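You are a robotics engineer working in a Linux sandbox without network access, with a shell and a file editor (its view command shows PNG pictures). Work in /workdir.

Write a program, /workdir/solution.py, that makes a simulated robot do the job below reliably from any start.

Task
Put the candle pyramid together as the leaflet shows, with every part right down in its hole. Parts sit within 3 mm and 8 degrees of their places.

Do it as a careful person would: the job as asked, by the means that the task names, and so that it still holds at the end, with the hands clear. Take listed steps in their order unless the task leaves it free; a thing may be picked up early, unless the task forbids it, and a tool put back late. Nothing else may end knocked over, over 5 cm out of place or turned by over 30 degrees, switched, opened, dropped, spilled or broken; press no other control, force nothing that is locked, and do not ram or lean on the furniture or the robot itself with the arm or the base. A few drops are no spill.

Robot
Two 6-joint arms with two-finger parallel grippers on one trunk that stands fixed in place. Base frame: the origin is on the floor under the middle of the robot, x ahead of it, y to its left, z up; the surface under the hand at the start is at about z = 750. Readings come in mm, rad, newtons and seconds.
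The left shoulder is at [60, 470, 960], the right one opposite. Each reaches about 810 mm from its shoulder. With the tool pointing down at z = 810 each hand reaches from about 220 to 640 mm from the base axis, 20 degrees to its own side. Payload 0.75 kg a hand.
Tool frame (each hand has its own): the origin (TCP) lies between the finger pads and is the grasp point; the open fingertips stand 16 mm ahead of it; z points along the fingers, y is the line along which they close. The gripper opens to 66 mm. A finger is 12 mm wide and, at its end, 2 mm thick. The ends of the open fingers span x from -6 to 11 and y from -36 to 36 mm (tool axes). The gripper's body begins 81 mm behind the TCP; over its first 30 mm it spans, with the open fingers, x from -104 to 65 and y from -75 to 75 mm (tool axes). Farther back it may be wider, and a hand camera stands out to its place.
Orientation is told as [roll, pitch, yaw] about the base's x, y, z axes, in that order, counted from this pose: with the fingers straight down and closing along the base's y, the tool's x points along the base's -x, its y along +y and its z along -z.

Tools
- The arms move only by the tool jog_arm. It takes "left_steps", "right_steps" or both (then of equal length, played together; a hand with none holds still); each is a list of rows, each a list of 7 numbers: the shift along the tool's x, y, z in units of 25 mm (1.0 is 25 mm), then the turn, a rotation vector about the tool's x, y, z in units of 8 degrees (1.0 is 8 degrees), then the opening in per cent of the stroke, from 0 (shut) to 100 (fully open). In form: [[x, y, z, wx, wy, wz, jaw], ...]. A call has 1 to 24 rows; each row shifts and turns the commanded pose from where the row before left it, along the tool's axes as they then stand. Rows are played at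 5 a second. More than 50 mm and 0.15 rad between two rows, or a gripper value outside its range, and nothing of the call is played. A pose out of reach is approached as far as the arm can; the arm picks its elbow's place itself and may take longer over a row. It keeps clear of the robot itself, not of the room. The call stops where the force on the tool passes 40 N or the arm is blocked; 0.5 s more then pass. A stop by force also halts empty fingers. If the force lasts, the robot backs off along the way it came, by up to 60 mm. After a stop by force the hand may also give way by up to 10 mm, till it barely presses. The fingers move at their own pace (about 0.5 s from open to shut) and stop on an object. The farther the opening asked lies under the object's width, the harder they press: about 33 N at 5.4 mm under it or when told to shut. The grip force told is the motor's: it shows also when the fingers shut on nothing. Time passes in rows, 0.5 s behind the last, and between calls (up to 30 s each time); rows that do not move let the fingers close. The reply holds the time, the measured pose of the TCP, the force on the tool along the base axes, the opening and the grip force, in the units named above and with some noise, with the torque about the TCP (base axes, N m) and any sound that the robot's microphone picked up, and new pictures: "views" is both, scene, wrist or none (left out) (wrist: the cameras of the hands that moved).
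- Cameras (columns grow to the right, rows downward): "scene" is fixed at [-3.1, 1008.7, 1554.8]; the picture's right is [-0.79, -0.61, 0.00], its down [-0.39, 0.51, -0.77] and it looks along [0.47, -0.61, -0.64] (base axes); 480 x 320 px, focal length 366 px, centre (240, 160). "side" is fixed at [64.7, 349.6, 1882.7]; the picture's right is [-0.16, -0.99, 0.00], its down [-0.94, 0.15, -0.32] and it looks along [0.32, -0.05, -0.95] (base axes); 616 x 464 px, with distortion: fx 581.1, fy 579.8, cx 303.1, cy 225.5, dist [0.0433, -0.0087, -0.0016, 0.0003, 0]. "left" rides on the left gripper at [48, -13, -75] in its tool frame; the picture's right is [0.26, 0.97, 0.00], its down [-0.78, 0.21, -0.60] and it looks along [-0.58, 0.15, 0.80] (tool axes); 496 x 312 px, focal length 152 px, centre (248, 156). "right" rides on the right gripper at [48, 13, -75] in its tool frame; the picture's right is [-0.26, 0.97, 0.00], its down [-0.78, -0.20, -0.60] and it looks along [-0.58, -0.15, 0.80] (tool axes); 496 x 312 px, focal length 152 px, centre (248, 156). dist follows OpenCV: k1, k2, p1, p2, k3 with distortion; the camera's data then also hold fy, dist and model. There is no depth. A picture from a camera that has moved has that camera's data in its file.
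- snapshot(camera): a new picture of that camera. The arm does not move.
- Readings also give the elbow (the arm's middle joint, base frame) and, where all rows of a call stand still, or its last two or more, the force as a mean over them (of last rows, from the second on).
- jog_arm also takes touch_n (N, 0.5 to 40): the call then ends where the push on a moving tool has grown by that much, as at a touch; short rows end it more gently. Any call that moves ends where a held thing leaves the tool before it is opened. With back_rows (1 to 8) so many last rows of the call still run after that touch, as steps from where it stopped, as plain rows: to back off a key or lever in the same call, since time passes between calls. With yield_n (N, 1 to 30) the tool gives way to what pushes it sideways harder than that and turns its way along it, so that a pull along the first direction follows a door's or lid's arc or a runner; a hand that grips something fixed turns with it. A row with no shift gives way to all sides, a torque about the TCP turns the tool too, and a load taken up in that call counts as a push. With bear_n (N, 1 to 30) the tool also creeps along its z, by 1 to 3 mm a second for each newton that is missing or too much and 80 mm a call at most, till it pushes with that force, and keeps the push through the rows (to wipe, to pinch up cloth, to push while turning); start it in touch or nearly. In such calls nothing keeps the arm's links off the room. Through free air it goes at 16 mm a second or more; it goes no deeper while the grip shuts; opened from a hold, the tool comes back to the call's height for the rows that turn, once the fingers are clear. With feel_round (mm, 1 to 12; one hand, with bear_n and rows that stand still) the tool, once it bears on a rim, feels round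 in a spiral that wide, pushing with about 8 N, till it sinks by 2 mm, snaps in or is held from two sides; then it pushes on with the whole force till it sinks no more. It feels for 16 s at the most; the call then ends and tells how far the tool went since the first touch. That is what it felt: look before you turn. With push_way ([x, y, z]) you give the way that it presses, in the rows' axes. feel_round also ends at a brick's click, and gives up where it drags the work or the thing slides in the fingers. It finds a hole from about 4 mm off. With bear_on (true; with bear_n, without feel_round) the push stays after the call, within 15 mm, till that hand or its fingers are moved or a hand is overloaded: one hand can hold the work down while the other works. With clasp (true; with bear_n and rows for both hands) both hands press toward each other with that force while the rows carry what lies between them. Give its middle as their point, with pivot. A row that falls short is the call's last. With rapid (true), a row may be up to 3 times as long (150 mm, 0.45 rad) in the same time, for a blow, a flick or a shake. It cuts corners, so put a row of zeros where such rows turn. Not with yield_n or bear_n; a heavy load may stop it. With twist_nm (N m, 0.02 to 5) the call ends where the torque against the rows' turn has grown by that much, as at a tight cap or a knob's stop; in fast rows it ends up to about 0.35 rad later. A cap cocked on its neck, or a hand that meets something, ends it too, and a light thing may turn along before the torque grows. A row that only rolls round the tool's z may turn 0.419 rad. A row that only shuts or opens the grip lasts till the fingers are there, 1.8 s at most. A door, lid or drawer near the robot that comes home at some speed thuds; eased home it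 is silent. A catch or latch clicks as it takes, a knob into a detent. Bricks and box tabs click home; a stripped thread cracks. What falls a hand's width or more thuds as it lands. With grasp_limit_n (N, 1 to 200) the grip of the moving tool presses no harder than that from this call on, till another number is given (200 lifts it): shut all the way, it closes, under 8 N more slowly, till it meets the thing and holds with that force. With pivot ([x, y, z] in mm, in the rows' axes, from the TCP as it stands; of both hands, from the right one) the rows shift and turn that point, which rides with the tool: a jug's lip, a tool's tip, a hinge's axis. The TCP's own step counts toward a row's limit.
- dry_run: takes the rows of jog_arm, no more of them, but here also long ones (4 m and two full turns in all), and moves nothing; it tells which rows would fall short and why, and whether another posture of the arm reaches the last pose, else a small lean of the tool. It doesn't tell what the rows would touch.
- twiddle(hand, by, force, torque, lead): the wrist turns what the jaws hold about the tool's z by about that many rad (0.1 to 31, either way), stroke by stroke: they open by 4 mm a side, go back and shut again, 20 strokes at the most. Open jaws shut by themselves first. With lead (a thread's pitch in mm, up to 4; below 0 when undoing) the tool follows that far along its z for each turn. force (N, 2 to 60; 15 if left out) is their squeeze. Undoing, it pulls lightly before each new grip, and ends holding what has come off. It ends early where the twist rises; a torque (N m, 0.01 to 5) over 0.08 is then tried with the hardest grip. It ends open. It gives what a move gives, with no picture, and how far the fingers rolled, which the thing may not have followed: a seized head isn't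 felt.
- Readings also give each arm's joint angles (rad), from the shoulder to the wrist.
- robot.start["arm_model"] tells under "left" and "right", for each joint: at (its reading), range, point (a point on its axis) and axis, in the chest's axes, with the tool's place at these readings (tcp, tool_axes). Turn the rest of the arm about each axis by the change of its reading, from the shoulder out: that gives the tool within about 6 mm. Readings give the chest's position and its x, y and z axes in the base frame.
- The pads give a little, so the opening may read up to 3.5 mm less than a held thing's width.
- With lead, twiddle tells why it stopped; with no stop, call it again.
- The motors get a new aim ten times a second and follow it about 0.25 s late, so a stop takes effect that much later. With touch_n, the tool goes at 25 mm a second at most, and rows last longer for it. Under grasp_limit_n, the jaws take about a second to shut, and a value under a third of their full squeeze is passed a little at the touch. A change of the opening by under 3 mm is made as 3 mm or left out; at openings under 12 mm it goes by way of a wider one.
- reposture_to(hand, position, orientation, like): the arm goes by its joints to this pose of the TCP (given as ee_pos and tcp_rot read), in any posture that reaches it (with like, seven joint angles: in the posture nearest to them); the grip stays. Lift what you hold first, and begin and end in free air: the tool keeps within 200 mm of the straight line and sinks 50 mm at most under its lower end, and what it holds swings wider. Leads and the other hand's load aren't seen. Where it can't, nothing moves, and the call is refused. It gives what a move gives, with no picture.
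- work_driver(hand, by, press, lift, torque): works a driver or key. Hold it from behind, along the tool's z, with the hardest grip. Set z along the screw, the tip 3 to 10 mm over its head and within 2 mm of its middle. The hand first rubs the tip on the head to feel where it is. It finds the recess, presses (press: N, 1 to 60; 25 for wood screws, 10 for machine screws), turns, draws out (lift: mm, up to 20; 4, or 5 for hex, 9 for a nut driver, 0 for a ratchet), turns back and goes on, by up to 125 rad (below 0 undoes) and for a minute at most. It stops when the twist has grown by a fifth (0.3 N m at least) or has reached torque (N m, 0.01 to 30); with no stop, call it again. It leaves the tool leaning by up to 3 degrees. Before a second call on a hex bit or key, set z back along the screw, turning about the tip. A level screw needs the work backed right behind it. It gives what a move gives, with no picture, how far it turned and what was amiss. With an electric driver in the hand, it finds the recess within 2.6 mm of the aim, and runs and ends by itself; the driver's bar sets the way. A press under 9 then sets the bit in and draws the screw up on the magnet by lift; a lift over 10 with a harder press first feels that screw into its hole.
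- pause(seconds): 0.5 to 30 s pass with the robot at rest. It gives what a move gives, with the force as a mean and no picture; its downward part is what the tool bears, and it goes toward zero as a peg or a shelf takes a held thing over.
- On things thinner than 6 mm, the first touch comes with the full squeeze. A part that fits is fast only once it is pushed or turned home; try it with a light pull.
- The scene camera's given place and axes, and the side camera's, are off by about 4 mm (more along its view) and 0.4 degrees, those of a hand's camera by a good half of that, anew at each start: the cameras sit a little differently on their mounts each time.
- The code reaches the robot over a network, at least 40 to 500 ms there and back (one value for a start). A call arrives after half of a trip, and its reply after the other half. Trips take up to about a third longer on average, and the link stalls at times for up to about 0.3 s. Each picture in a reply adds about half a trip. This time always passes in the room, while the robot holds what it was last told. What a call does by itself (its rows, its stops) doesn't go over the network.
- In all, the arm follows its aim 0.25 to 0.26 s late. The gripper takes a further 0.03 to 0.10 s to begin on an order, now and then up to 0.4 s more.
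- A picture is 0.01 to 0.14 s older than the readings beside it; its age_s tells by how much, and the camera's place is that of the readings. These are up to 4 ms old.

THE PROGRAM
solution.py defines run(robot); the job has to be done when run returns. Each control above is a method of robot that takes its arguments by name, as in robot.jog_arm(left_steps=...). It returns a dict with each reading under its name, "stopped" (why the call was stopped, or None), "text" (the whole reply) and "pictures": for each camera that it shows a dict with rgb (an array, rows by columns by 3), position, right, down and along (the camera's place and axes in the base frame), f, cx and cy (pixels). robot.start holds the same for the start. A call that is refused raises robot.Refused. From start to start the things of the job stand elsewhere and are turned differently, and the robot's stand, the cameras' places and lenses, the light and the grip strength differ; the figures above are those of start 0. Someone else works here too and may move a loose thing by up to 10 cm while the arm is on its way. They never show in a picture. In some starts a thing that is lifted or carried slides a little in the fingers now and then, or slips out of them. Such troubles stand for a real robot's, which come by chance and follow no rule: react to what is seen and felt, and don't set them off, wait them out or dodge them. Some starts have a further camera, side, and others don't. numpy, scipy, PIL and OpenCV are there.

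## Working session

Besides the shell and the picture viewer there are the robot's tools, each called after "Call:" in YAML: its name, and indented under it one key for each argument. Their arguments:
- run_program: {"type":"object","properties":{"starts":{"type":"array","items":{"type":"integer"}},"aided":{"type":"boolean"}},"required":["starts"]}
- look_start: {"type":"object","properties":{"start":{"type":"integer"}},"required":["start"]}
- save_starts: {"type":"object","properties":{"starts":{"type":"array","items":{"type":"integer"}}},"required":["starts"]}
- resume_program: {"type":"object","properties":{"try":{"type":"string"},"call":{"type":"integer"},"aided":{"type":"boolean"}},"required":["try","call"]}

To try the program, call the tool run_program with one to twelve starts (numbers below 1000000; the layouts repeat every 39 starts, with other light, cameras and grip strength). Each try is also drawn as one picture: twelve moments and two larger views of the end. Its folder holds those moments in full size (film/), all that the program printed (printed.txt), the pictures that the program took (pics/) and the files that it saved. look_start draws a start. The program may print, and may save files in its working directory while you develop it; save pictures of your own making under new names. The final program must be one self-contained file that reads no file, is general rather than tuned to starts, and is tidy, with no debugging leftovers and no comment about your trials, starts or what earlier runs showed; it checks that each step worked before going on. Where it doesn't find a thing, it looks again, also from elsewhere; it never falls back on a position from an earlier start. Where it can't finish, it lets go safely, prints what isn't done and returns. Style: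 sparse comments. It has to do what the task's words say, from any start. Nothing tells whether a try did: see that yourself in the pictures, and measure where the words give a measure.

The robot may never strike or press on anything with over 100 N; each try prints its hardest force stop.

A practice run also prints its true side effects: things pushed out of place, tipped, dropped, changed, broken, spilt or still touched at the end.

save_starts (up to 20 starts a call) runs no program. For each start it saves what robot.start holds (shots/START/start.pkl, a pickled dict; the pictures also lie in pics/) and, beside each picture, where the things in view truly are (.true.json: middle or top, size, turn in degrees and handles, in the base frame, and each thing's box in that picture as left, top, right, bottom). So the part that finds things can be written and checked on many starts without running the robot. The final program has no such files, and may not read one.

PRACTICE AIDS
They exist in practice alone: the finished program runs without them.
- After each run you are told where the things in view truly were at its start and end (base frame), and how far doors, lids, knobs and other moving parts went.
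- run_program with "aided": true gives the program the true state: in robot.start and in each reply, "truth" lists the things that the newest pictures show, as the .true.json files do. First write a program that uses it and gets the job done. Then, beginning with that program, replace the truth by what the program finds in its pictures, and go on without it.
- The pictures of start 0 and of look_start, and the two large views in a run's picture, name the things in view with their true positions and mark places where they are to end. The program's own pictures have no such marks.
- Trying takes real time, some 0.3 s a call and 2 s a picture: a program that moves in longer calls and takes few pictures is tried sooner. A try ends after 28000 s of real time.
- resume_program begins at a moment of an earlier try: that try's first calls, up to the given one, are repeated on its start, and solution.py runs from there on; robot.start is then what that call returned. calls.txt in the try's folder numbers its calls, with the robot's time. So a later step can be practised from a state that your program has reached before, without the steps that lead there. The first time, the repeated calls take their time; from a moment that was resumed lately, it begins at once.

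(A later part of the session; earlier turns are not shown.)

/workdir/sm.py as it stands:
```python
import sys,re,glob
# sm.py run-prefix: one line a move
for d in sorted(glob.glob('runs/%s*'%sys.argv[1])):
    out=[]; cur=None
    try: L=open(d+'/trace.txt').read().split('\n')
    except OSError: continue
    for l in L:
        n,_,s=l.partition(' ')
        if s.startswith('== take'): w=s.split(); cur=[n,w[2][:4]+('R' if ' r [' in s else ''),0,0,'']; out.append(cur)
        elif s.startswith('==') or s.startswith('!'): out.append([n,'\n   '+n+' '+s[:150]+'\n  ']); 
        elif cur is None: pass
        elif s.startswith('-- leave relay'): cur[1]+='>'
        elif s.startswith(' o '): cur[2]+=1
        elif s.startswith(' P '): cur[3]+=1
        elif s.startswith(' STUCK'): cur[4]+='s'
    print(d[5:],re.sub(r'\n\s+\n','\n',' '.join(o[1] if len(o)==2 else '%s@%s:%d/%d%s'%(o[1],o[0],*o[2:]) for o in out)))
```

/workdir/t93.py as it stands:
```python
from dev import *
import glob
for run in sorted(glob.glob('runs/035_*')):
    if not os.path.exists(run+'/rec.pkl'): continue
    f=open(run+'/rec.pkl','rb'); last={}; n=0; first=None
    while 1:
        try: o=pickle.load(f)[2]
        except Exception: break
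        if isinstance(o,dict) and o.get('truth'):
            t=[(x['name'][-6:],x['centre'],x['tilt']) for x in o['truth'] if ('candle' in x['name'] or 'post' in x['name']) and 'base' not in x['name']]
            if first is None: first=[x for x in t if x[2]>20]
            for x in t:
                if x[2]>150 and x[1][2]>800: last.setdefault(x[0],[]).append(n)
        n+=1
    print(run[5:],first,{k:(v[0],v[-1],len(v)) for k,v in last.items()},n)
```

```bash
cd /workdir && wc -l src/*.py && python sm.py 038_start193 | tail -60
```

```text
   294 src/a_geo.py
   180 src/b_parts.py
   249 src/c_vision.py
   164 src/d_arm.py
   317 src/e_cell.py
   225 src/f_paths.py
   174 src/g_find.py
   323 src/h_plan.py
   574 src/i_hands.py
   400 src/j_job.py
  2900 total
038_start193 
   29 == survey 19 seated 0
   snow@29:2/1 fir@63:2/1 snow@102:4/1 post@146:3/3 post@192:2/2 post@228:4/2 post@283:3/2 
   348 ! TROUBLE the post is not where it was in seated
   348 ! closer look post 0.34
   351 ! TROUBLE the post is not where it was in seated
   353 ! forget post
   388 == survey 18 seated 6
   388 ! TROUBLE a post is missing in step
   414 ! forget hub shaft
   427 ! forget hub shaft
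   429 == survey 17 seated 6
   429 ! TROUBLE a post is missing in step
   466 ! forget hub shaft
   468 == survey 18 seated 6
   468 ! TROUBLE a post is missing in step
   492 ! forget hub shaft
   505 ! forget hub shaft
   507 == survey 18 seated 6
   507 ! TROUBLE a post is missing in step
   531 ! forget hub shaft
   544 ! forget hub shaft
   546 == survey 18 seated 6
   546 ! TROUBLE a post is missing in step
   570 ! forget hub shaft
   584 ! forget hub shaft
   586 == survey 18 seated 6
   586 ! TROUBLE a post is missing in step
  
```

```bash
cd /workdir && sed -i 's/03[0-9]_\*/038_*/' t93.py && cat t93.py && python t93.py
```

```text
from dev import *
import glob
for run in sorted(glob.glob('runs/038_*')):
    if not os.path.exists(run+'/rec.pkl'): continue
    f=open(run+'/rec.pkl','rb'); last={}; n=0; first=None
    while 1:
        try: o=pickle.load(f)[2]
        except Exception: break
        if isinstance(o,dict) and o.get('truth'):
            t=[(x['name'][-6:],x['centre'],x['tilt']) for x in o['truth'] if ('candle' in x['name'] or 'post' in x['name']) and 'base' not in x['name']]
            if first is None: first=[x for x in t if x[2]>20]
            for x in t:
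                if x[2]>150 and x[1][2]>800: last.setdefault(x[0],[]).append(n)
        n+=1
    print(run[5:],first,{k:(v[0],v[-1],len(v)) for k,v in last.items()},n)
038_start159 [] {} 1158
038_start168 [] {} 1277
038_start170 [] {} 1303
038_start171 [] {} 1194
038_start174 [] {} 1179
038_start176 [] {} 1254
038_start180 [] {} 1480
038_start182 [('candle', [416.0, -54.0, 769.0], 90)] {} 1263
038_start185 [] {} 705
038_start187 [] {} 1221
038_start193 [] {} 591
038_start194 [] {} 1528
```

```bash
cd /workdir && awk '$1>=225 && $1<=356' runs/038_start193/trace.txt | cut -c1-220
```

```text
225  P [0.6,0.2,-0.3] t 0.3 s 0.9
228  seated post [0.6,0.6,0] t 0.4 s 0.92
228 == take post l [-5,170,5] tilt 0 g [0,118] 20 tool 20 c 0 t 325 wall 526 42 base [0.4,1.4]
248  taken w 14.9 [0.2,-0.2,-0.5,-0.5,0,0.2] s 0.9
248 -- leave final [-45,-46,5] tool 20 c 0
254  o [-1.9,1,30] t 0.3 s 0.92
257  o [0.8,-0.5,19.6] t 0.6 s 0.9
266  o [-0.2,1.1,19.7] t 0.4 s 0.92
275  o [-0.3,-0.4,20.4] t 0.5 s 0.89
277  P [-0.5,0.6,11.6] t 0.4 s 0.9
279  sunk [-0.5,-0.1,0]
279  square
280  P [-0.2,0,0] t 0.3 s 0.89
283  seated post [0,0.1,0] t 0.1 s 0.92
283 == take post l [75,170,5] tilt 0 g [0,118] 20 tool 20 c 0 t 396 wall 611 45 base [2.4,2.4]
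299  taken w 14.9 [-0.2,-0.2,-1,-0.3,-0.3,0.1] s 0.83
299 -- leave final [-47,49,5] tool 20 c 0
305  o [-1.3,0.4,31.1] t 0.2 s 0.89
315  o [0.2,0.8,19.7] t 0.3 s 0.89
324  o [0.2,0.5,20.3] t 0.4 s 0.91
326  P [-0.1,0.4,11.1] t 0.5 s 0.9
328  sunk [-0.4,0.1,1.2]
328  square
329  P [-0.1,0.1,1.3] t 0.1 s 0.89
332  seated post [-0.2,0,0] t 0.1 s 0.89
348 ! TROUBLE the post is not where it was in seated
348 ! closer look post 0.34
351 ! TROUBLE the post is not where it was in seated
353 ! forget post
```

```bash
cd /workdir && cat src/j_job.py
```

```text
# ---------------------------------------------------------------- the job

LEAFLET = DISC, FIR, SNOWMAN, POST, CROSS, CANDLE, HUB, VANE
UNSEEN = Shape().box(OTHER, (-290, 130), (-480, 440), (0, 175), edges=False).done()
SHIFTS = [far * np.array([-math.cos(a), math.sin(a), 0])
          for far, ways in ((0, [0]), (30, [0]), (64, [-40, 0, 35]), (100, [-25, 0, 25])) for a in np.radians(ways)]
NEAREST_BASE, MOST_STEPS, MOST_MISHAPS = 435.0, 160, 14
LOOKOUTS = {'left': ((-150, 300), (20, 320), (-160, 80), (-10, 0), (-170, -120), (0, -170)),
            'right': ((-160, -360), (20, -350), (-80, -200))}


class Job:
    def __init__(self, robot):
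        self.cell, self.shifts_tried = Cell(robot), set()
        self.known = self.stowed = self.checked = False
        self.surveys = self.drags = self.audits = self.nudges = self.turns = 0

    def loose(self, kind):
        return [part for part in self.cell.parts if part.kind is kind and not part.seat]

    def lacking(self, kind):
        return kind.count - sum(part.kind is kind and part.seat is not None for part in self.cell.parts)

    def all_known(self):
        return len(self.cell.parts) == sum(kind.count for kind in KINDS)

    def begin(self):
        cell = self.cell
        cell.calibrate()
        for _ in range(2):
            if cell.find_kit():
                return
            for arm in cell.arms:
                cell.follow(arm, np.linspace(arm.q, solved(arm, pose(PARKS[arm.side], tool(0))), 20))
        raise Trouble('the kit is not to be seen')

    def tour(self, arm):
        """Views of the mat from above, from other places on each survey."""
        cell, views, vary = self.cell, [], min(self.surveys, 1)
        park(cell, cell.other(arm))
        for x, y in LOOKOUTS[arm.side]:
            target, slope = apply(cell.kit.T, (x, y, 20) + vary * RNG.uniform(-35, 35, 3) * (1, 1, 0)), 0.85
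            slope += vary * RNG.uniform(-0.15, 0.12)
            q = vantage(cell, arm, target, 270, lambda sight, far: far / 150 + 1.5 * abs(sight[2] + slope))
            if q is not None:
                travel(cell, arm, q)
                views.append(cell.look(arm))
        return [view for view in views if view.sure]

    def survey(self):
        """Checks the known parts and searches for the others."""
        cell = self.cell
        cell.hazards = [(UNSEEN, cell.kit.T)]
        views = [view for view in map(cell.look, cell.arms) if view.sure]
        for arm in cell.arms:
            views += self.tour(arm)
            least = 0.5 if self.all_known() else 0.65
            for part in list(cell.parts):
                self.check(nearest_views(cell.dress(views), part, 3), part, least)
            Finder(cell, views + cell.overview()).search()
            if self.all_known() and self.surveys < 2:
                break
        for kind in LEAFLET:
            for part in self.loose(kind):
                self.recognise(cell.dress(views), part)
        cell.hazards, self.known, self.surveys = [], True, self.surveys + 1
        for part in self.loose(POST) + self.loose(CANDLE):
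            self.tell_ends(part)

    def tell_ends(self, part):
        """Looks at a fallen post or candle from the side till it is plain which end is which."""
        cell, axis, middle = self.cell, part.world()[:3, 2], apply(part.world(), part.kind.shape.middle)
        arms = sorted(cell.arms, key=lambda arm: norm(middle - arm.shoulder))
        for arm, askew, slope in [(arm, *way) for arm in arms for way in ((0, 0.85), (0.4, 0.7), (-0.4, 0.7))]:
            if part.right_way_round > 11 or in_holder(part) is not None:
                return
            q = vantage(cell, arm, middle, 100,
                        lambda sight, far: far / 50 + 2 * abs(sight @ axis - askew) + abs(sight[2] + slope))
            if q is not None:
                park(cell, cell.other(arm))
                travel(cell, arm, q)
                view = cell.look(arm)
                track_loose(cell, view, part)
                turned_round(view, part)

    def check(self, views, part, least):
        """Forgets a part that the views don't bear out; a seated one has the benefit of the doubt and a closer look."""
        cell, gone = self.cell, False
        if not part.seat:
            gone = not views or (track(cell, views, part, spread(0.5, 1), spread(3, 5)) or 0) < least
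        elif views and support(views, [part.node])[0] < 0.65:
            score = track_seated(cell, views, part) or 1
            try:
                gone = score < 0.55 and not self.verify(part) and score < 0.33
            except Lost as lost:
                gone = lost.part is part
        if gone:
            cell.forget(part)

    def recognise(self, views, part):
        """Notes a part that was found in its seat."""
        for seat in vacant(self.cell, part, seats_of(self.cell, part.kind)):
            d = gap(part.world(), matched(part.kind, seat.world(), part.world()))
            if norm(d[:3]) < 5 and norm(d[3:]) < 10 * DEG:
                seated(self.cell, nearest_views(views, part, 3), part, seat)

    def closer_look(self, arm, part, seat):
        """A sure view of a seat from the side, with the base in it; none if that can't be had."""
        cell, target = self.cell, apply(seat.world(), part.kind.key)
        others = [(p.kind.shape, p.world()) for p in cell.parts if p is not part]

        def suits(camera):
            eye, (u, v, depth) = camera[:3, 3], apply(inv(camera) @ cell.base.world(), (0, 0, 0))
            in_view = abs(u) < 1.3 * depth and -0.85 * depth < v < 0.3 * depth
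            return in_view and cast(others, eye, unit(target - eye)[None])[0][0] > norm(target - eye) - 15

        for slope in (0.45, 0.8):
            q = vantage(cell, arm, target, 130, lambda sight, far: far / 100 + 2 * abs(sight[2] + slope), suits)
            if q is not None:
                travel(cell, arm, q)
                view = cell.look(arm)
                if view.sure:
                    return [view]
        return []

    def verify(self, part):
        """Measures a seated part anew from close by. False if it can't be seen, and then it counts as before."""
        views = self.closer_look(self.cell.left, part, part.seat)
        if support(views, [part.node])[1] < 20:
            return False
        seated(self.cell, views, part, part.seat)
        return True

    def inspect(self, arm, part, seat):
        """Sees whether a part has got into its seat; in doubt, also from the side."""
        cell = self.cell
        views, good = [cell.look(arm)], False
        with contextlib.suppress(Lost):
            good = seated(cell, views, part, seat, strict=True)
        if not good:
            views = [view for view in views + self.closer_look(arm, part, seat) if view.sure] or views
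            good = seated(cell, views, part, seat)
        if good and seat.final and part.kind in (DISC, HUB) and not cell.riders(part):
            orient(cell, views, part)
        return good

    def carry_out(self, move):
        cell, part, arm = self.cell, move.part, move.take.arm
        stance = move.take
        try:
            if not take(cell, part, stance):
                return
            part.moves += 1
            if not move.leave:
                if not self.holder_for(part, 4.0):
                    hand_over(cell, part)
                return self.put_away(part.arm, part)
            stance, self.checked = move.leave, self.checked and not move.seat.final
            Insertion(cell, part, move.seat, stance).run()
            if not move.seat.gates:
                track_loose(cell, cell.look(arm), part)
            elif not self.inspect(arm, part, move.seat):
                raise Trouble('the %s is not right down' % part.kind.name)
            part.tries = 0
        except Trouble:
            part.tries += 1
            cell.failed.append(stance.T @ stance.grasp.T)
            raise

    def holder_for(self, part, limit=math.inf):
        """The handiest holder that takes a part as it hangs in the hand, with the stance there; or None."""
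        found = [(seat, site_at(self.cell, part.arm, part, seat).as_held()) for seat in holders_of(self.cell, part)]
        return min((f for f in found if f[1] and f[1].cost < limit), key=lambda f: f[1].cost, default=None)

    def put_away(self, arm, part):
        """Frees a hand: the part goes into a holder if that works, else it is let go close over the mat."""
        found = part.tries < 3 and self.holder_for(part)
        if not found:
            return self.let_go(arm, part)
        Insertion(self.cell, part, *found).run()
        self.inspect(arm, part, found[0])

    def let_go(self, arm, part):
        cell = self.cell
        hand, rise, opening, way = lay_down(cell, part)
        reach(cell, arm, lambda: shifted(hand, Z * rise), lambda view: None)
        slide(cell, arm, hand, 4.0)
        cell.grip(arm, opening)
        cell.forget(part)
        self.known = False
        back_off(cell, arm, way)

    def recover(self, trouble):
        """Gets the hands free after a mishap."""
        cell = self.cell
        if not cell.check_kit():
            self.known = False
        for arm in cell.arms:
            part = cell.held(arm)
            if part and arm.width < 1.2:
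                cell.forget(part)
                cell.grip(arm, 30)
                self.known = False
            elif part:
                withdraw(cell, arm)
                if isinstance(trouble, Lost) and trouble.part is part or part.tries > 3:
                    self.let_go(arm, part)
                else:
                    part.tries += 1
                    self.put_away(arm, part)
        if isinstance(trouble, Lost):
            if trouble.part in cell.parts and not trouble.part.arm:
                cell.forget(trouble.part)
            self.known = False

    def stow(self, part):
        holders = holders_of(self.cell, part)
        move = Planner(self.cell).plan([part], holders) if holders else None
        if move and (move.cost < 9 or not move.leave):
            self.carry_out(move)

    def open_seats(self, kind):
        """Lists of seats that may be filled next, the preferred list first: far seats go before near ones."""
        cell = self.cell
        placed = [part for part in cell.parts if part.seat]
        seats = [seat for seat in seats_of(cell, kind)
                 if all(norm(seat.world()[:3, 3] - part.world()[:3, 3]) > 14 for part in placed)]
        seats.sort(key=lambda seat: (not in_the_way(cell, kind, seat), -norm(seat.world()[:3, 3] - cell.left.shoulder)))
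        if kind is CANDLE:
            return [[seat, Seat(seat.T, seat.gates, seat.on, True, drop=5.0)] for seat in seats]
        if kind is not VANE or seats and in_the_way(cell, kind, seats[0]):
            return [[seat] for seat in seats]
        # Vanes go in so that they balance, and the hub is turned to suit the arm.
        load = sum((part.seat.T[:2, 3] for part in placed if part.kind is VANE), np.zeros(2))
        even, dial = [seat for seat in seats if norm(load + seat.T[:2, 3]) < 1.1 * SLOT_AT] or seats, {}
        for turn, seat in itertools.product(np.radians(sorted(range(-160, 181, 20), key=abs)), even):
            T = spin(turn) @ seat.T
            if not turn or self.turns < 16:
                heading = round(math.atan2(T[1, 0], T[0, 0]) / DEG) % 360
                dial.setdefault(heading, Seat(T, seat.gates, seat.on, True, turn=turn))
        return [list(dial.values()), seats]

    def dragged(self):
        return gap(self.cell.kit.T, self.cell.room.T)[:3] * (1, 1, 0)

    def helpful_shift(self, parts, seats, limit):
        """The board's place, counted from where it stood at first, that suits these parts best; None if none helps."""
        cell, before, found = self.cell, self.cell.kit.T, []
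        stage = sum(part.seat is not None for part in cell.parts)
        for k, to in enumerate(SHIFTS if self.drags < 12 else ()):
            T, way = shifted(cell.room.T, to), norm(to - self.dragged())
            if way > 20 and T[0, 3] > NEAREST_BASE and (stage, k) not in self.shifts_tried:
                cell.kit.T, planner = T, Planner(cell)
                try:
                    moves = [planner.plan([part], seats) for part in parts]
                finally:
                    cell.kit.T = before
                costs = [move.cost if move else math.inf for move in moves]
                if min(costs) < limit:
                    found.append((np.minimum(costs, 18).mean() + (way + norm(to)) / 70, k))
        if not found:
            return None
        self.shifts_tried.add((stage, min(found)[1]))
        return SHIFTS[min(found)[1]] - 5 * X

    def overhanging(self):
        return [part for part in self.cell.parts if part.node.parent is self.cell.kit and in_holder(part) is None
                and np.abs(apply(part.node.T, part.kind.points)[:, 0] - np.mean(MAT_X)).max() > np.ptp(MAT_X) / 2 + 10]

    def shift_board(self, to):
        cell, self.nudges = self.cell, 0
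        if self.overhanging():
            self.survey()
        for part in self.overhanging():
            self.stow(part)
            if not self.known:
                self.survey()
        for _ in range(4):
            way = to - self.dragged()
            if norm(way) > 16:
                self.drags += 1
                drag(cell, way / math.ceil(norm(way) / 72))

    def advance(self, kind):
        """Brings a part of this kind nearer to a seat, or shifts the board where an arm doesn't reach."""
        cell, choices = self.cell, self.open_seats(kind)
        for seats in choices:
            blocking = [part for seat in seats if not seat.turn for part in in_the_way(cell, kind, seat)]
            for part in blocking:
                if part.kind is not kind and part.moves < 3:
                    part.moves += 1
                    return self.stow(part)
            parts = [part for part in self.loose(kind) if part in blocking] or self.loose(kind)
            move = Planner(cell).plan(parts, seats)
            cost = move.cost if move else math.inf
            if not (move and move.fair):
                shift = self.helpful_shift(parts, seats, cost - 2)
                if shift is not None:
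                    return self.shift_board(shift)
            if cost > 9:
                move = Planner(cell).detour(parts, seats, cost - 1) or move
            if move and move.seat.turn:
                self.turns += 1
                hub = next(part for part in cell.parts if part.node is move.seat.on)
                return straighten(cell, hub, float(np.clip(move.seat.turn, -60 * DEG, 60 * DEG)))
            if move:
                return self.carry_out(move)
        self.known = False
        raise Trouble('there is no way to bring a %s to its place' % kind.name)

    def audit(self):
        """Looks the pyramid over from several sides; what seems amiss gets a closer look."""
        cell, views = self.cell, []
        target = apply(cell.kit.T, (0, 0, 100))
        for arm, side in ((cell.right, 0.5), (cell.left, -0.9), (cell.left, 0.0)):
            q = vantage(cell, arm, target, 230, lambda sight, far: far / 150 + norm(sight - (0.8, side, -0.5)) * 2)
            if q is not None:
                park(cell, cell.other(arm))
                travel(cell, arm, q)
                views.append(cell.look(arm))
        views, self.audits = [view for view in views if view.sure], self.audits + 1
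        for part in sorted((part for part in cell.parts if part.seat), key=lambda part: LEAFLET.index(part.kind)):
            seen, before = nearest_views(views, part, 3), (part.world(), part.cov, part.seat.on, part.seat)
            with contextlib.suppress(Lost):
                if not seen or seated(cell, seen, part, part.seat):
                    continue
            part.rest(*before)
            self.verify(part)

    def step(self):
        """Does the next thing on the leaflet. False when there is none left."""
        cell = self.cell
        kind = next((kind for kind in LEAFLET if self.lacking(kind)), None)
        top = next((part for k in (HUB, CROSS) for part in cell.parts if part.kind is k and part.seat), None)
        if not self.known:
            self.survey()
        elif not self.stowed:
            self.stowed = True
            for hub in self.loose(HUB):
                self.stow(hub)
        elif kind in (HUB, None) and top and lean(top) > (2.5 if top.kind is HUB else 1.5) and self.nudges < 4:
            self.nudges += 1
            straighten(cell, top)
        elif not kind and norm(self.dragged()) > 42 and self.drags < 20:
            self.checked = False
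            self.shift_board(20 * unit(self.dragged()))
        elif kind in (CROSS, HUB, None) and not self.checked and self.audits < 9:
            self.checked = True
            self.audit()
        elif kind and not self.loose(kind):
            self.known = False
            raise Trouble('a %s is missing' % kind.name)
        elif kind:
            self.advance(kind)
        else:
            return False
        return True

    def work(self):
        trouble, mishaps = None, 0
        for _ in range(MOST_STEPS):
            try:
                if trouble:
                    self.recover(trouble)
                    trouble = None
                if not self.step():
                    return
            except Exception as error:
                trouble, mishaps = error, mishaps + 1
                print('trouble:', error)
                if mishaps > MOST_MISHAPS:
                    return

    def finish(self):
        """Frees the hands, takes them away and tells what isn't done."""
        cell = self.cell
        for arm in cell.arms:
            try:
                withdraw(cell, arm)
                if cell.held(arm):
                    self.let_go(arm, cell.held(arm))
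                park(cell, arm)
            except Exception as error:
                print('trouble:', error)
        undone = ['%d x %s' % (self.lacking(kind), kind.name) for kind in LEAFLET if self.lacking(kind)]
        undone += ['the frame leans' for part in cell.parts if part.kind is HUB and part.seat and lean(part) > 4]
        print('not done: ' + ', '.join(undone) if undone else 'the pyramid is complete')


def run(robot):
    job = Job(robot)
    try:
        job.begin()
    except Trouble as error:
        print('nothing is done:', error)
        return
    job.work()
    job.finish()
```

```bash
cd /workdir && cat src/i_hands.py
```

```text
# ---------------------------------------------------------------- taking and leaving parts

def at_rest(part, seat):
    """The pose that a part has in a seat, counted from what the seat is on; a vane droops a little."""
    droop = spin(4 * DEG, Y, (12, 0, 0)) if part.kind is VANE and seat.final else np.eye(4)
    return matched(part.kind, seat.T @ droop, inv(seat.on.world()) @ part.world())


def track(cell, views, part, *drifts):
    """Fits a part to fresh views, allowing it ever larger moves. Tells how well they bear it out, None if hidden."""
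    riders = {rider.node: (at_rest(rider, rider.seat), spread(0.4, 2)) for rider in cell.riders(part) if rider.seat}
    targets, best = [part.node, *riders], None
    start = [node.T for node in targets]
    if support(views, targets)[1] < 12:
        return None
    for k, drift in enumerate(drifts):
        for node, T in zip(targets, start):
            node.T = T
        if k:
            align(views, targets, part.node, part.cov + drift)
        cov = fit(views, targets, {part.node: (start[0], part.cov + drift), **riders}, ROUGH[2:] + FINE)[part.node]
        score, count = support(views, targets)
        if best is None or score > best[0] + 0.05 + 3 / (count + 1):
            best = score, [node.T for node in targets], cov
        if score > 0.8:
            break
    score, poses, part.cov = best if best[0] > 0.4 else (best[0], start, part.cov)
    for node, T in zip(targets, poses):
        node.T = T
    return score


def fit_to_holder(cell, view, part, holder, score):
    """Takes a part to stand right in its holder, unless the picture speaks against that."""
    free, mouth = (part.node.T, part.cov), Z * (part.kind.holders[0][1] + part.kind.points[:, 2].min())
    part.node.T = shifted(part.node.T, apply(holder, mouth) - apply(part.node.T, mouth))
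    pivot = part.node.T[:3, :3] @ mouth
    part.cov = about(spread((0.5, 0.5, 0.8), 3), pivot)
    if (track(cell, [view], part, spread(0.1, 0.1), about(spread(0.3, 5), pivot)) or 0) < score - 0.09:
        part.node.T, part.cov = free


def track_loose(cell, view, part):
    """A picture tells least along the line of sight; there, what the part rests on tells more."""
    key, holder = part.node.T[:3, :3] @ part.kind.key, in_holder(part)
    score = (track_seated(cell, [view], part) if part.seat else
             track(cell, [view], part, about(spread(0.3, 1), key), about(spread((6, 6, 1.5), 10), key)))
    if score is not None and score < 0.45:
        raise Lost(part)
    if score is None or part.node.parent is not cell.kit:
        return
    holder = in_holder(part) if holder is None else holder
    if holder is not None:
        fit_to_holder(cell, view, part, holder, score)
    elif abs(lowest(part)) < 3:
        ray = unit(apply(part.world(), part.kind.key) - view.eye()) @ cell.kit.T[:3, :3]
        part.node.T = shifted(part.node.T, ray * 0.8 * lowest(part) / max(-ray[2], 0.5))


def wick(view, T):
    """Whether a bright line shows where a candle at this pose has its wick, from -1 to 1; 0 if that can't be told."""
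    sight = apply(T, 73 * Z) - view.eye()
    along, across = np.mgrid[72:74.1:0.5, -4:4.1:0.5]
    aside = unit(cross(T[:3, 2], sight))
    uv = view.project(T[:3, 3] + along[..., None] * T[:3, 2] + across[..., None] * aside)[0]
    if not view.inside(uv).all() or norm(sight) > 230 or view.cast(uv[2, 2::6])[0].min() < norm(sight) - 2:
        return 0.0
    shade = np.log(cv2.remap(view.rgb, np.float32(uv), None, cv2.INTER_LINEAR).min(2) + 20.0).mean(0)
    line = (shade[5:-5] - np.maximum(shade[:-10], shade[10:])).max()
    on_dark = max(shade[:4].max(), shade[-4:].max()) < 4.9
    return float(np.clip(line / 0.18 - 1, -1, 1) if on_dark else line > 0.4)


def turned_round(view, part):
    """Posts and candles are much alike at both ends. Adds up what the views tell, and turns the pose if need be."""
    if part.kind not in (POST, CANDLE) or part.arm or in_holder(part) is not None:
        return False
    middle, start, found = 69.5 if part.kind is POST else 34.6, part.node.T, []
    for T in (start, start @ spin(math.pi, X, Z * middle)):
        part.node.T = T
        fit([view], [part.node], {part.node: (T, about(spread(0.7, 1), T[:3, 2] * middle))}, ROUGH[2:] + FINE)
        e = Edges(view, [part.node], 1.0)
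        ends = np.abs(apply(inv(part.world()), e.W)[:, 2] - middle) > 0.8 * middle
        edges = (e.borne()[ends] - 0.5).sum()
        found.append(edges if part.kind is POST else 0.2 * edges + 5 * wick(view, part.world()))
    part.right_way_round += found[0] - found[1]
    if part.right_way_round < 0:
        part.right_way_round = 2.5 - part.right_way_round
        return True
    part.node.T = start
    return False


def find_tip(view, part):
    """A candle that slides along its axis changes only its end in the picture; this looks along the axis for that."""
    e, along = Edges(view, [part.node], 1.0), np.arange(-10, 6.1, 0.25)
    end = apply(inv(part.node.world()), e.W)[:, 2] < 4.3
    if end.sum() < 6 or (e.outer[end] == BRASS).mean() > 0.3:
        return
    uv = view.project(e.W[end] + along[:, None, None] * part.node.world()[:3, 2])[0]
    shade = np.log(cv2.GaussianBlur(view.rgb.astype(np.float32), (0, 0), 0.7) + 20)
    a, b = (cv2.remap(shade, np.float32(uv + side * e.normal[end]), None, cv2.INTER_LINEAR) for side in (-1, 1))
    step = np.median(np.linalg.norm(a - b, axis=2), axis=1)
    here = step[np.abs(along) < 0.8].max()
    step *= view.lookup(RED, uv - 2 * e.normal[end]).mean(1) > 0.2
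    peaks = along[1:-1][(step[1:-1] > step[:-2]) & (step[1:-1] >= step[2:]) & (step[1:-1] > max(0.4, 2.2 * here))]
    if here < 0.28 and len(peaks):
        part.node.T = part.node.T @ pose(Z * min(peaks, key=abs))


def track_held(cell, view, part):
    """A held part keeps to the pads' plane; it may swing about their middle, or slide down between them."""
    if part.kind is CANDLE and clearance(cell, part, part.node.world()) > 5:
        find_tip(view, part)
    pad, down = PAD - part.node.T[:3, 3], np.r_[part.arm.hand()[2, :3] * (1, 0, 1), 0, 0, 0]
    slip = np.outer(down, down)
    score = track(cell, [view], part, about(spread((0.12, 0.08, 0.12), 0.4) + 0.05 * slip, pad),
                  about(spread((0.5, 0.2, 0.5), (3, 8, 3)) + 12 * slip, pad))
    if score is not None and score < 0.4:
        score = track(cell, [view], part, about(spread(1, 1), pad),
                      about(spread((4, 0.3, 4), (6, 30, 6)) + 40 * slip, pad))
    if score is not None and score < 0.35:
        raise Lost(part)
    return score


def find_swing(cell, part):
    """Between the fingers a vane is hard to see. This holds it against the mat and tries the ways it may have swung."""
    arm, found = part.arm, []
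    way = np.sign(cross(apply(part.node.T, part.kind.key) - PAD, -arm.hand()[2, :3])[1])
    swings = [spin(way * a, Y, PAD) @ part.node.T for a in np.radians(range(-18, 73, 6))]
    P = np.vstack([apply(T, part.kind.points[::5]) for T in swings[1::2]])
    sweep, behind = Sweep(cell, arm, arm.width, P), [(b.shape, b.world()) for b in cell.stage() if b.rides_on(cell.kit)]
    places = itertools.product((-210, -150), range(-300, 301, 100))
    for (x, y), heading, tilt in itertools.product(places, range(-90, 91, 30), (-30, -15, 0)):
        hand = pose(apply(cell.kit.T, (x, y, 160)), tool(heading * DEG, tilt * DEG))
        q, eye = arm.solve(hand), apply(hand, arm.mount[:3, 3])
        if q is not None and sweep.room(q, enough=25.0) > 24:
            on_mat = (cast(behind, eye, unit(apply(hand, P[::8]) - eye))[1] == MAT).mean()
            found.append((awkwardness(arm, q) - 6 * on_mat + np.abs(q - arm.q).max() / 2, len(found), q))
    if not found:
        return
    for _ in range(2):
        if sweep.room(arm.q) < 5:
            cell.follow(arm, np.linspace(arm.q, arm.q - SHOULDER * 4 * DEG, 6))
    travel(cell, arm, min(found)[2], sweep=sweep)
    view, found = cell.look(arm), []
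    for T in swings:
        part.node.T, doubt = T, about(spread((2, 0.2, 2), (1.5, 4, 1.5)), PAD - T[:3, 3])
        cov = fit([view], [part.node], {part.node: (T, doubt)}, ROUGH[2:] + FINE)[part.node]
        score, count = support([view], [part.node])
        uv = view.project(apply(part.world(), part.kind.points))[0]
        bare = view.lookup(MAT, uv[view.cast(uv)[2] == view.bodies.index(part.node)]).sum()
        found.append(((score - 0.5) * count - bare - norm(gap(T, swings[3])[3:]), len(found), part.node.T, cov))
    part.node.T, part.cov = max(found)[2:]
    track_held(cell, view, part)


def rest_on_rim(view, part, excess):
    """Corrects how a held part hangs, given that it rests on a rim and is lower by `excess` than it seems."""
    R, pad, pushed = part.node.parent.T[:3, :3], PAD - part.node.T[:3, 3], max(-excess, 0)
    ray, up, swung = unit(part.node.world()[:3, 3] - view.eye()) @ R, R[2], cross(pad, Y)
    ways = np.array([np.r_[ray, 0, 0, 0], np.r_[up * (1, 0, 1), 0, 0, 0] * 0.4 * pushed,
                     np.r_[swung, Y] * 3 * DEG * pushed * min(abs(swung @ up) / 23, 1) ** 2])
    rates = ways[:, :3] @ up
    part.node.T = nudge(part.node.T, -min(excess, 1.6) * rates @ ways / (rates @ rates + 0.25))


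def orient(cell, views, part):
    """Finds how the disc or the hub is turned, from its holes and from what it carries; small turns are likelier."""
    node, start, found = part.node, part.node.T, []
    targets = [node] + [rider.node for rider in cell.riders(part) if rider.seat]

    def evidence(T):
        node.T = T
        score, count = support(views, targets)
        return (score - 0.33) * count

    half = 180 if len(targets) > 1 else 90 if part.kind is DISC else 30
    turns = np.radians(np.arange(-half, half, 3))
    scan = np.array([evidence(start @ spin(turn)) for turn in turns])
    peaks = np.nonzero((scan >= np.roll(scan, 1)) & (scan > np.roll(scan, -1)))[0]
    for turn in (0.0, *turns[peaks[np.argsort(-scan[peaks])][:half // 30 + 1]]):
        node.T = start @ spin(turn)
        cov = fit(views, targets, {node: (node.T, spread(0.3, (0.5, 0.5, 3)))}, ROUGH[2:] + FINE[:3])[node]
        found.append((evidence(node.T) - min(abs(turn), 1) * (10 if len(targets) > 1 else 1), len(found), node.T, cov))
    node.T, part.cov = max(found)[2:]
    return support(views, targets)[0]


def track_seated(cell, views, part):
    """The disc and the hub turn freely, and the frame may lean."""
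    score = track(cell, views, part, spread((0.2, 0.2, 0.05), (0.3, 0.3, 3)), spread((0.4, 0.4, 0.1), (0.8, 0.8, 15)),
                  spread((4, 4, 0.2), (2.5, 2.5, 6)))
    if score is not None and part.kind in (DISC, HUB):
        holes, count = support(views, [part.node], HOLE)
        if score < 0.55 or holes < 0.6 and count > 10:
            return orient(cell, views, part)
    return score


def track_carrier(cell, views, seat):
    for part in cell.parts:
        if part.node is seat.on:
            score = track_seated(cell, views, part)
            if score is not None and score < 0.4:
                raise Lost(part)


def seize(cell, part, stance):
    """Shuts the fingers on a part. False if it turns out to lie otherwise than the plan assumed."""
    arm, grasp = stance.arm, stance.grasp

    def goal(back):
        return shifted(matched(part.kind, part.world(), stance.T) @ grasp.T, stance.way * back)

    def review(view):
        for other in cell.parts:
            near = norm(apply(other.world(), other.kind.key) - goal(0)[:3, 3]) < 110
            if other is part or near and not other.seat and not part.tries:
                track_loose(cell, view, other)

    if not part.arm:
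        park(cell, cell.other(arm))
    arm.opening = stance.opening / 0.66
    reach(cell, arm, lambda: goal(BACK_OFF), review)
    for back, tolerance in ((13, 1.5), (0, 0.7), (0, 0.7), (0, None)):
        view = cell.look(arm)
        track_loose(cell, view, part)
        if turned_round(view, part):
            withdraw(cell, arm)
            return False
        moved, left = gap(goal(0), stance.T @ grasp.T), gap(goal(0), arm.hand())
        changed = norm(moved[:3]) > 4 or norm(moved[3:]) > 7 * DEG
        if back and (changed or arm.solve(shifted(goal(0), Z * stance.rise)) is None):
            return False
        if tolerance is None or norm(left[:3]) < 1.0:
            break
        slide(cell, arm, goal(back), 6.0, tolerance)
    cell.grip(arm, 0)
    if not (-4.5 < arm.width - grasp.width < 2.5 or grasp.askew and arm.width < 16) or arm.width < 1.2:
        cell.grip(arm, stance.opening)
        back_off(cell, arm, stance.way)
        raise Trouble('the grip on the %s is wrong' % part.kind.name)
    return True


def note_held(part, stance):
    T = inv(stance.arm.hand()) @ part.world()
    pinched = apply(matched(part.kind, T, inv(stance.grasp.T)) @ stance.grasp.T, PAD)
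    T = shifted(T, -Y * pinched[1])
    part.hang(stance.arm, T, about(spread((0.8, 0.3, 0.6), 2), PAD - T[:3, 3]))


def find_roll(cell, view, part, grasp):
    """A vane that is caught askew rolls flat between the pads, or part of the way."""
    start, found = part.node.T, []
    for share in (1, 0.75, 0.5, 0.25, 0):
        part.node.T = start @ spin(share * grasp.askew, X, apply(grasp.T, PAD))
        part.cov = about(spread(1.5, 4), PAD - part.node.T[:3, 3])
        found.append((track(cell, [view], part, spread(0.1, 0.1), spread(1, 4)) or 0, share, part.node.T, part.cov))
    part.node.T, part.cov = max(found)[2:]


def take(cell, part, stance):
    """Grasps a part and lifts it clear."""
    if not seize(cell, part, stance):
        return False
    part.right_way_round += 12 * (in_holder(part) is not None)
    note_held(part, stance)
    slide(cell, stance.arm, shifted(stance.arm.hand(), Z * stance.rise), 5.0, point=part.node.T[:3, 3])
    view = cell.look(stance.arm)
    if stance.grasp.askew:
        find_roll(cell, view, part, stance.grasp)
    track_held(cell, view, part)
    return True


def hand_over(cell, part):
    """Passes a held part on to the other hand."""
    giver, before = part.arm, (part.node.T, part.cov)
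    q, stance = meeting(cell, part)
    travel(cell, giver, q)
    cell.look(giver)
    part.cov = about(spread(7, 3), PAD - part.node.T[:3, 3])
    try:
        for _ in range(3):
            stance.T = part.world()
            if seize(cell, part, stance):
                note_held(part, stance)
                break
        else:
            raise Trouble('the hands do not meet')
    finally:
        if part.arm is giver:
            part.hang(giver, *before)
    cell.grip(giver, giver.width + 10)
    back_off(cell, giver, -giver.hand()[:3, 2])
    park(cell, giver)
    track_held(cell, cell.look(part.arm), part)


def lean(part):
    """How far the top of the cross frame or of the hub stands off its place."""
    top = Z * part.kind.key[2]
    return norm((apply(part.world(), top) - apply(part.seat.world(), top))[:2])


def straighten(cell, part, turn=0.0):
    """Takes hold of the cross frame or the hub where it sits, sets the frame upright by it and, if asked, turns it."""
    upright, found = matched(part.kind, part.seat.world(), part.world()), []
    for arm, turn in itertools.product(cell.arms, {turn, turn / 2}):
        site = Site(cell, arm, part, part.world(), 0)
        change = upright @ spin(turn) @ inv(part.world())
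        for grasp in FINIAL if part.kind is HUB else part.kind.grasps:
            site.reached[grasp] = sorted((max(cost, awkwardness(arm, end)), a) for cost, a in site.reachable(grasp)
                                         for end in [arm.solve(change @ site.T @ spin(a) @ grasp.T)] if end is not None)
            stance = site.stance(grasp)
            if stance:
                found.append((stance.cost + grasp.cost - 3 * abs(turn), len(found), stance, turn))
    if not found:
        raise Trouble('there is no hold on the %s' % part.kind.name)
    stance, turn = min(found)[2:]
    arm = stance.arm
    if not seize(cell, part, stance):
        return
    T = matched(part.kind, part.seat.world(), part.world()) @ spin(turn)
    pads, held = arm.hand() @ pose(PAD), apply(inv(part.world()) @ arm.hand(), PAD)
    goal = pose(np.r_[apply(T, held)[:2], pads[2, 3]], rot(Z * turn) @ pads[:3, :3]) @ pose(-PAD)
    try:
        slide(cell, arm, goal, 5.0)
        part.rest(T, spread((1, 1, 0.2), (1, 1, 3)), part.seat.on, part.seat)
        cell.look(arm, pressed=True)
        slide(cell, arm, nudge(goal, 0.7 * gap(arm.hand(), arm.node.T) * (1, 1, 0, 0, 0, 0)), 3.0, 0.7)
    finally:
        cell.grip(arm, stance.opening)
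    back_off(cell, arm, rot(Z * turn) @ stance.way)
    track_loose(cell, cell.look(arm), part)


class Search:
    """Where a hole may be, counted from where the pictures put it; a tip finds it from about `slack` mm off."""

    GRID = np.moveaxis(np.mgrid[-20:21, -20:21], 0, -1) / 2.75

    def __init__(self, slack, sight):
        self.slack, self.veer = slack, np.zeros(2)
        square = dot(self.GRID, self.GRID) - 0.5 * (self.GRID @ sight[:2]) ** 2
        self.chance = sum(share * np.exp(-square / 2 / s ** 2) / s ** 2 for share, s in ((4, 1.0), (1, 3.0)))

    def best(self):
        return self.slack * self.GRID.reshape(-1, 2)[cv2.GaussianBlur(self.chance, (0, 0), 2.5).argmax()]

    def missed(self, landing):
        self.veer = np.clip(self.veer + 0.4 * (landing - self.best()), -1.2, 1.2)
        d = self.GRID - landing / self.slack
        self.chance *= 1 - 0.85 * np.exp(-dot(d, d) / 2)


class Insertion:
    """Lowers a held part into a seat, aiming by the hand's camera and trying around the aim where a rim stops it."""

    def __init__(self, cell, part, seat, stance):
        self.cell, self.part, self.seat, self.stance, self.arm = cell, part, seat, stance, stance.arm
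        self.planned, self.offset, self.score, self.wanted_score = stance.grasp, np.zeros(3), None, 0.62

    def goal(self, height):
        T = shifted(matched(self.part.kind, self.seat.world(), self.stance.T), Z * height + self.offset)
        return T @ grasp_as_held(self.part, self.stance.grasp).T

    def entrance(self):
        """The pose from which the part is lowered; a little lower than planned where the arm is at its limit."""
        return first_reached(self.arm, [self.goal(self.stance.rise + self.seat.drop - less) for less in (0, 3, 6, 9)])

    def miss(self, T=None):
        """Where the part's tip is from the aim at the bottom of the seat."""
        return (self.part.world() if T is None else T)[:3, 3] - self.seat.world()[:3, 3] - self.offset

    def observe(self, pressed=False):
        self.view = self.cell.look(self.arm, pressed)
        track_carrier(self.cell, [self.view], self.seat)
        self.score = track_held(self.cell, self.view, self.part)
        return self.miss(self.part.node.world())

    def in_doubt(self):
        return self.part.kind is VANE and self.score is not None and self.score < self.wanted_score

    def strayed(self, shift, turn):
        """Whether the hand's pose at the seat has come to differ this much from the planned one."""
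        change = gap(shifted(self.goal(self.seat.drop), -self.offset), self.stance.T @ self.stance.grasp.T)
        return norm(change[:3]) > shift or norm(change[3:]) > turn * DEG

    def review(self, view=None):
        """Chooses the stance anew if the part has shifted in the hand or the seat has turned."""
        if view:
            track_carrier(self.cell, [view], self.seat)
            self.score = track_held(self.cell, view, self.part)
        if self.in_doubt():
            self.wanted_score = self.score - 0.12
            find_swing(self.cell, self.part)
        if self.strayed(2.5, 4):
            stance = site_at(self.cell, self.arm, self.part, self.seat).as_held(self.stance.grasp)
            swung = norm(gap(grasp_as_held(self.part, self.planned).T, self.planned.T)[3:]) > 18 * DEG
            if stance is None or swung and self.part.kind is VANE and self.seat.final:
                raise Trouble('the %s hangs badly in the hand' % self.part.kind.name)
            self.stance = stance

    def approach(self):
        self.review()
        reach(self.cell, self.arm, self.entrance, self.review)
        self.observe()

    def move(self, height, step=6.0):
        slide(self.cell, self.arm, self.goal(height), step)

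    def aim(self, gate, hover):
        """Holds the tip where turning the shoulder alone takes it through the rim; gives that turn for each mm."""
        for k in range(4):
            if gate == self.seat.gates[0] and (self.strayed(7, 10) or self.in_doubt()):
                withdraw(self.cell, self.arm)
                self.approach()
            q, tip = solved(self.arm, self.goal(gate - 0.5)), self.part.node.T[:3, 3]
            arc = self.arm.jacobian(q, tip)[:3, 1]
            slide(self.cell, self.arm, self.arm.hand(q + SHOULDER * hover / arc[2]), 4.0, 0.45, tip, unit(arc))
            miss = self.observe()
            aside = norm((miss + arc * (gate - 0.5 - miss[2]) / arc[2])[:2])
            if aside < 0.6 and abs(miss[2] - gate - hover) < 2.5:
                break
            if k and aside > 1.8 and gate == self.seat.gates[0]:
                hover = min(hover + 4, 12)
        return SHOULDER / -arc[2]

    def peck(self, gate, down):
        """Dips the tip toward a rim; tells where it got to from the aim."""
        start, length = self.arm.q, self.miss()[2] - gate + 5
        self.cell.follow(self.arm, [start + down * length * share for share in (0.3, 0.65, 1)])
        miss = self.observe(True)
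        if gate - 2.5 < miss[2] < gate - 1.3:
            self.cell.follow(self.arm, [start + down * (length + more) for more in (1.5, 3)])
            miss = self.observe(True)
        return miss

    def enter(self, gate, floor):
        """Takes the tip through a rim and on to the height `floor`, or as near to that as it goes freely."""
        search = Search(0.55 if self.part.kind is VANE else 0.85, unit(self.seat.world()[:3, 3] - self.view.eye()))
        hover = 5.0
        for _ in range(24 if self.part.kind is VANE else 14):
            self.offset = np.r_[search.best() - search.veer, 0]
            down, start = self.aim(gate, hover), self.arm.q
            *landing, height = self.peck(gate, down) + self.offset
            if height < gate - 2.5:
                self.offset = np.r_[landing, 0] * 0.6 * (norm(self.part.node.T[:3, 3] - PAD) < 80)
                if self.sink(floor):
                    return
                height = self.observe(True)[2]
                if height < max(gate - 6, floor + 2.5):
                    return
            search.missed(np.array(landing))
            hover = 3.5 + np.clip(height - gate - 1, 0, 4)
            if abs(height - gate) > 0.8:
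                rest_on_rim(self.view, self.part, height - gate)
            self.cell.follow(self.arm, [start - down])
        raise Trouble('the %s does not go in' % self.part.kind.name)

    def sink(self, height):
        """Goes down in short steps for as long as the part follows. Tells whether it got there."""
        while self.miss()[2] > height + 1:
            before = self.miss()[2]
            self.move(max(before - 5, height), 3.0)
            if self.miss()[2] > max(before - 0.4 * min(5, before - height), height + 1):
                return False
        return True

    def square(self):
        """Stands the part upright in its hole, so that it doesn't rock when it is let go."""
        for _ in range(3):
            self.offset = np.r_[self.observe(True)[:2] + self.offset[:2], 0] * 0.6
            if angle(self.part.node.world()[:3, 2], self.seat.world()[:3, 2]) < 0.35 * DEG:
                return
            error = gap(self.arm.hand(), self.arm.node.T) * (0.7, 0.7, 0, 0, 0, 0)
            slide(self.cell, self.arm, nudge(self.goal(self.miss()[2]), error), 3.0, 0.4)

    def run(self):
        cell, arm, gates, drop = self.cell, self.arm, self.seat.gates, self.seat.drop
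        self.approach()
        for gate, floor in zip(gates, [g + HOVER for g in gates[1:]] + [drop + 0.5 - min(self.part.tries, 2)]):
            if self.miss()[2] > gate + HOVER + 8:
                self.move(gate + HOVER - 4, 5.0)
                self.observe()
            self.enter(gate, floor)
        if not gates:
            self.sink(0.0)
        if self.part.kind is POST and self.seat.final:
            self.square()
        T = shifted(self.part.world(), -Z * self.miss()[2])
        cell.grip(arm, self.stance.opening)
        self.part.rest(T, spread(0.5, 1), self.seat.on)
        back_off(cell, arm, self.stance.way)


def seated(cell, views, part, seat, strict=False):
    """Measures a part that should be in a seat, and notes whether it is."""
    track_carrier(cell, views, seat)
    target = seat.on.world() @ at_rest(part, seat)
    play = 10.0 if part.kind in (CROSS, HUB) and seat.final and not strict else 0.0
    part.rest(target, spread((0.3 + play / 3, 0.3 + play / 3, 2.5), 2), seat.on)
    score = track(cell, views, part, spread(0.1, 0.1), spread((4, 4, 7), 8))
    if score is not None and score < 0.45:
        raise Lost(part)
    d, tilt = gap(part.world(), target), angle(part.world()[:3, 2], target[:3, 2])
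    aside, above = (2.2, 2.0) if strict else (3.5 + play, 2.6)
    good = score is not None and norm(d[:2]) < aside and d[2] < above and tilt < 8 * DEG
    if good and seat.final:
        part.rest(shifted(part.world(), -Z * d[2]), spread((1, 1, 0.15), 1), seat.on, seat)
        track(cell, views, part, spread(0.1, 0.1))
    return good


MAT_MIDDLE, MAT_GYRATION = np.array([np.mean(MAT_X), np.mean(MAT_Y), 0]), 270.0
HANDLES = [(np.array((x, y, z)), 30.2, (0, 180)) for x in (-165, -125, -85) for y, z in ((170, 13), (-245, 12))] + [
    (np.array((-170.4, -135, 13)), 40.2, (0, 90, 180, 270))]


def handle(cell, shift):
    """The arm, the tool's pose on the kit and the rack's width that pull the board this way and keep it straightest."""
    found, askew = [], gap(cell.kit.T, cell.room.T)[5]
    for arm, (at, width, headings) in itertools.product(cell.arms, HANDLES):
        sweep, lever = Sweep(cell, arm, width + 22, alone=True), cell.kit.T[:3, :3] @ (at - MAT_MIDDLE)
        turn = 0.8 * cross(lever, shift)[2] / (MAT_GYRATION ** 2 + lever @ lever)
        for heading, tilt in itertools.product(headings, range(-20, 61, 10)):
            grasp = Grasp(at, heading * DEG, tilt, width, 0).T
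            T = cell.kit.T @ grasp
            path = [arm.solve(shifted(T, d - T[:3, 2] * back)) for d in (0, 1.2 * shift) for back in (0, BACK_OFF)]
            if all(q is not None for q in path) and min(sweep.room(q) for q in path[:2]) > 2.5:
                cost = max(awkwardness(arm, q) for q in path) + abs(askew + turn) / (1.5 * DEG) + abs(tilt) / 60
                cost += max(0, 22 - sweep.room(path[1], enough=22.0)) / 8 + bad_memories(cell, T)
                found.append((cost, len(found), arm, grasp, width))
    if not found:
        raise Trouble('the board has no free handle')
    return min(found)[2:]


def drag(cell, shift):
    """Pulls the kit's board across the table by one of its racks."""
    arm, grasp, width = handle(cell, shift)
    park(cell, cell.other(arm))
    arm.opening = (width + 22) / 0.66
    reach(cell, arm, lambda: cell.kit.T @ grasp @ pose(-BACK_OFF * Z), lambda view: None)
    for back in (15, 0):
        cell.look(arm)
        slide(cell, arm, cell.kit.T @ grasp @ pose(-back * Z), 6.0, 1.2)
    cell.grip(arm, 0)
    start, lead = arm.hand(), 8 * unit(shift)
    try:
        for _ in range(5 if abs(arm.width - width) < 5 else 0):
            goals = [shifted(start, shift + lead * share) for share in (1, 0.5, 0)]
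            slide(cell, arm, first_reached(arm, goals), 3.0)
            left = (shift - gap(arm.hand(), start)[:3]) * (1, 1, 0)
            lead = lead + left
            if norm(left) < 5 or norm(lead) > 90 or norm(arm.reply[arm.side + '_force']) > 24:
                break
    finally:
        moved = gap(arm.hand(), start)[:3] * (1, 1, 0)
        cell.kit.T = shifted(cell.kit.T, moved)
        cell.failed += [start] * (norm(moved) < 0.3 * norm(shift))
        cell.resync(arm)
        cell.grip(arm, width + 22)
    back_off(cell, arm, -arm.hand()[:3, 2])
    cell.follow_kit(cell.overview())
    for each in cell.arms:
        each.lose_bearings()
    cell.look(arm)
```

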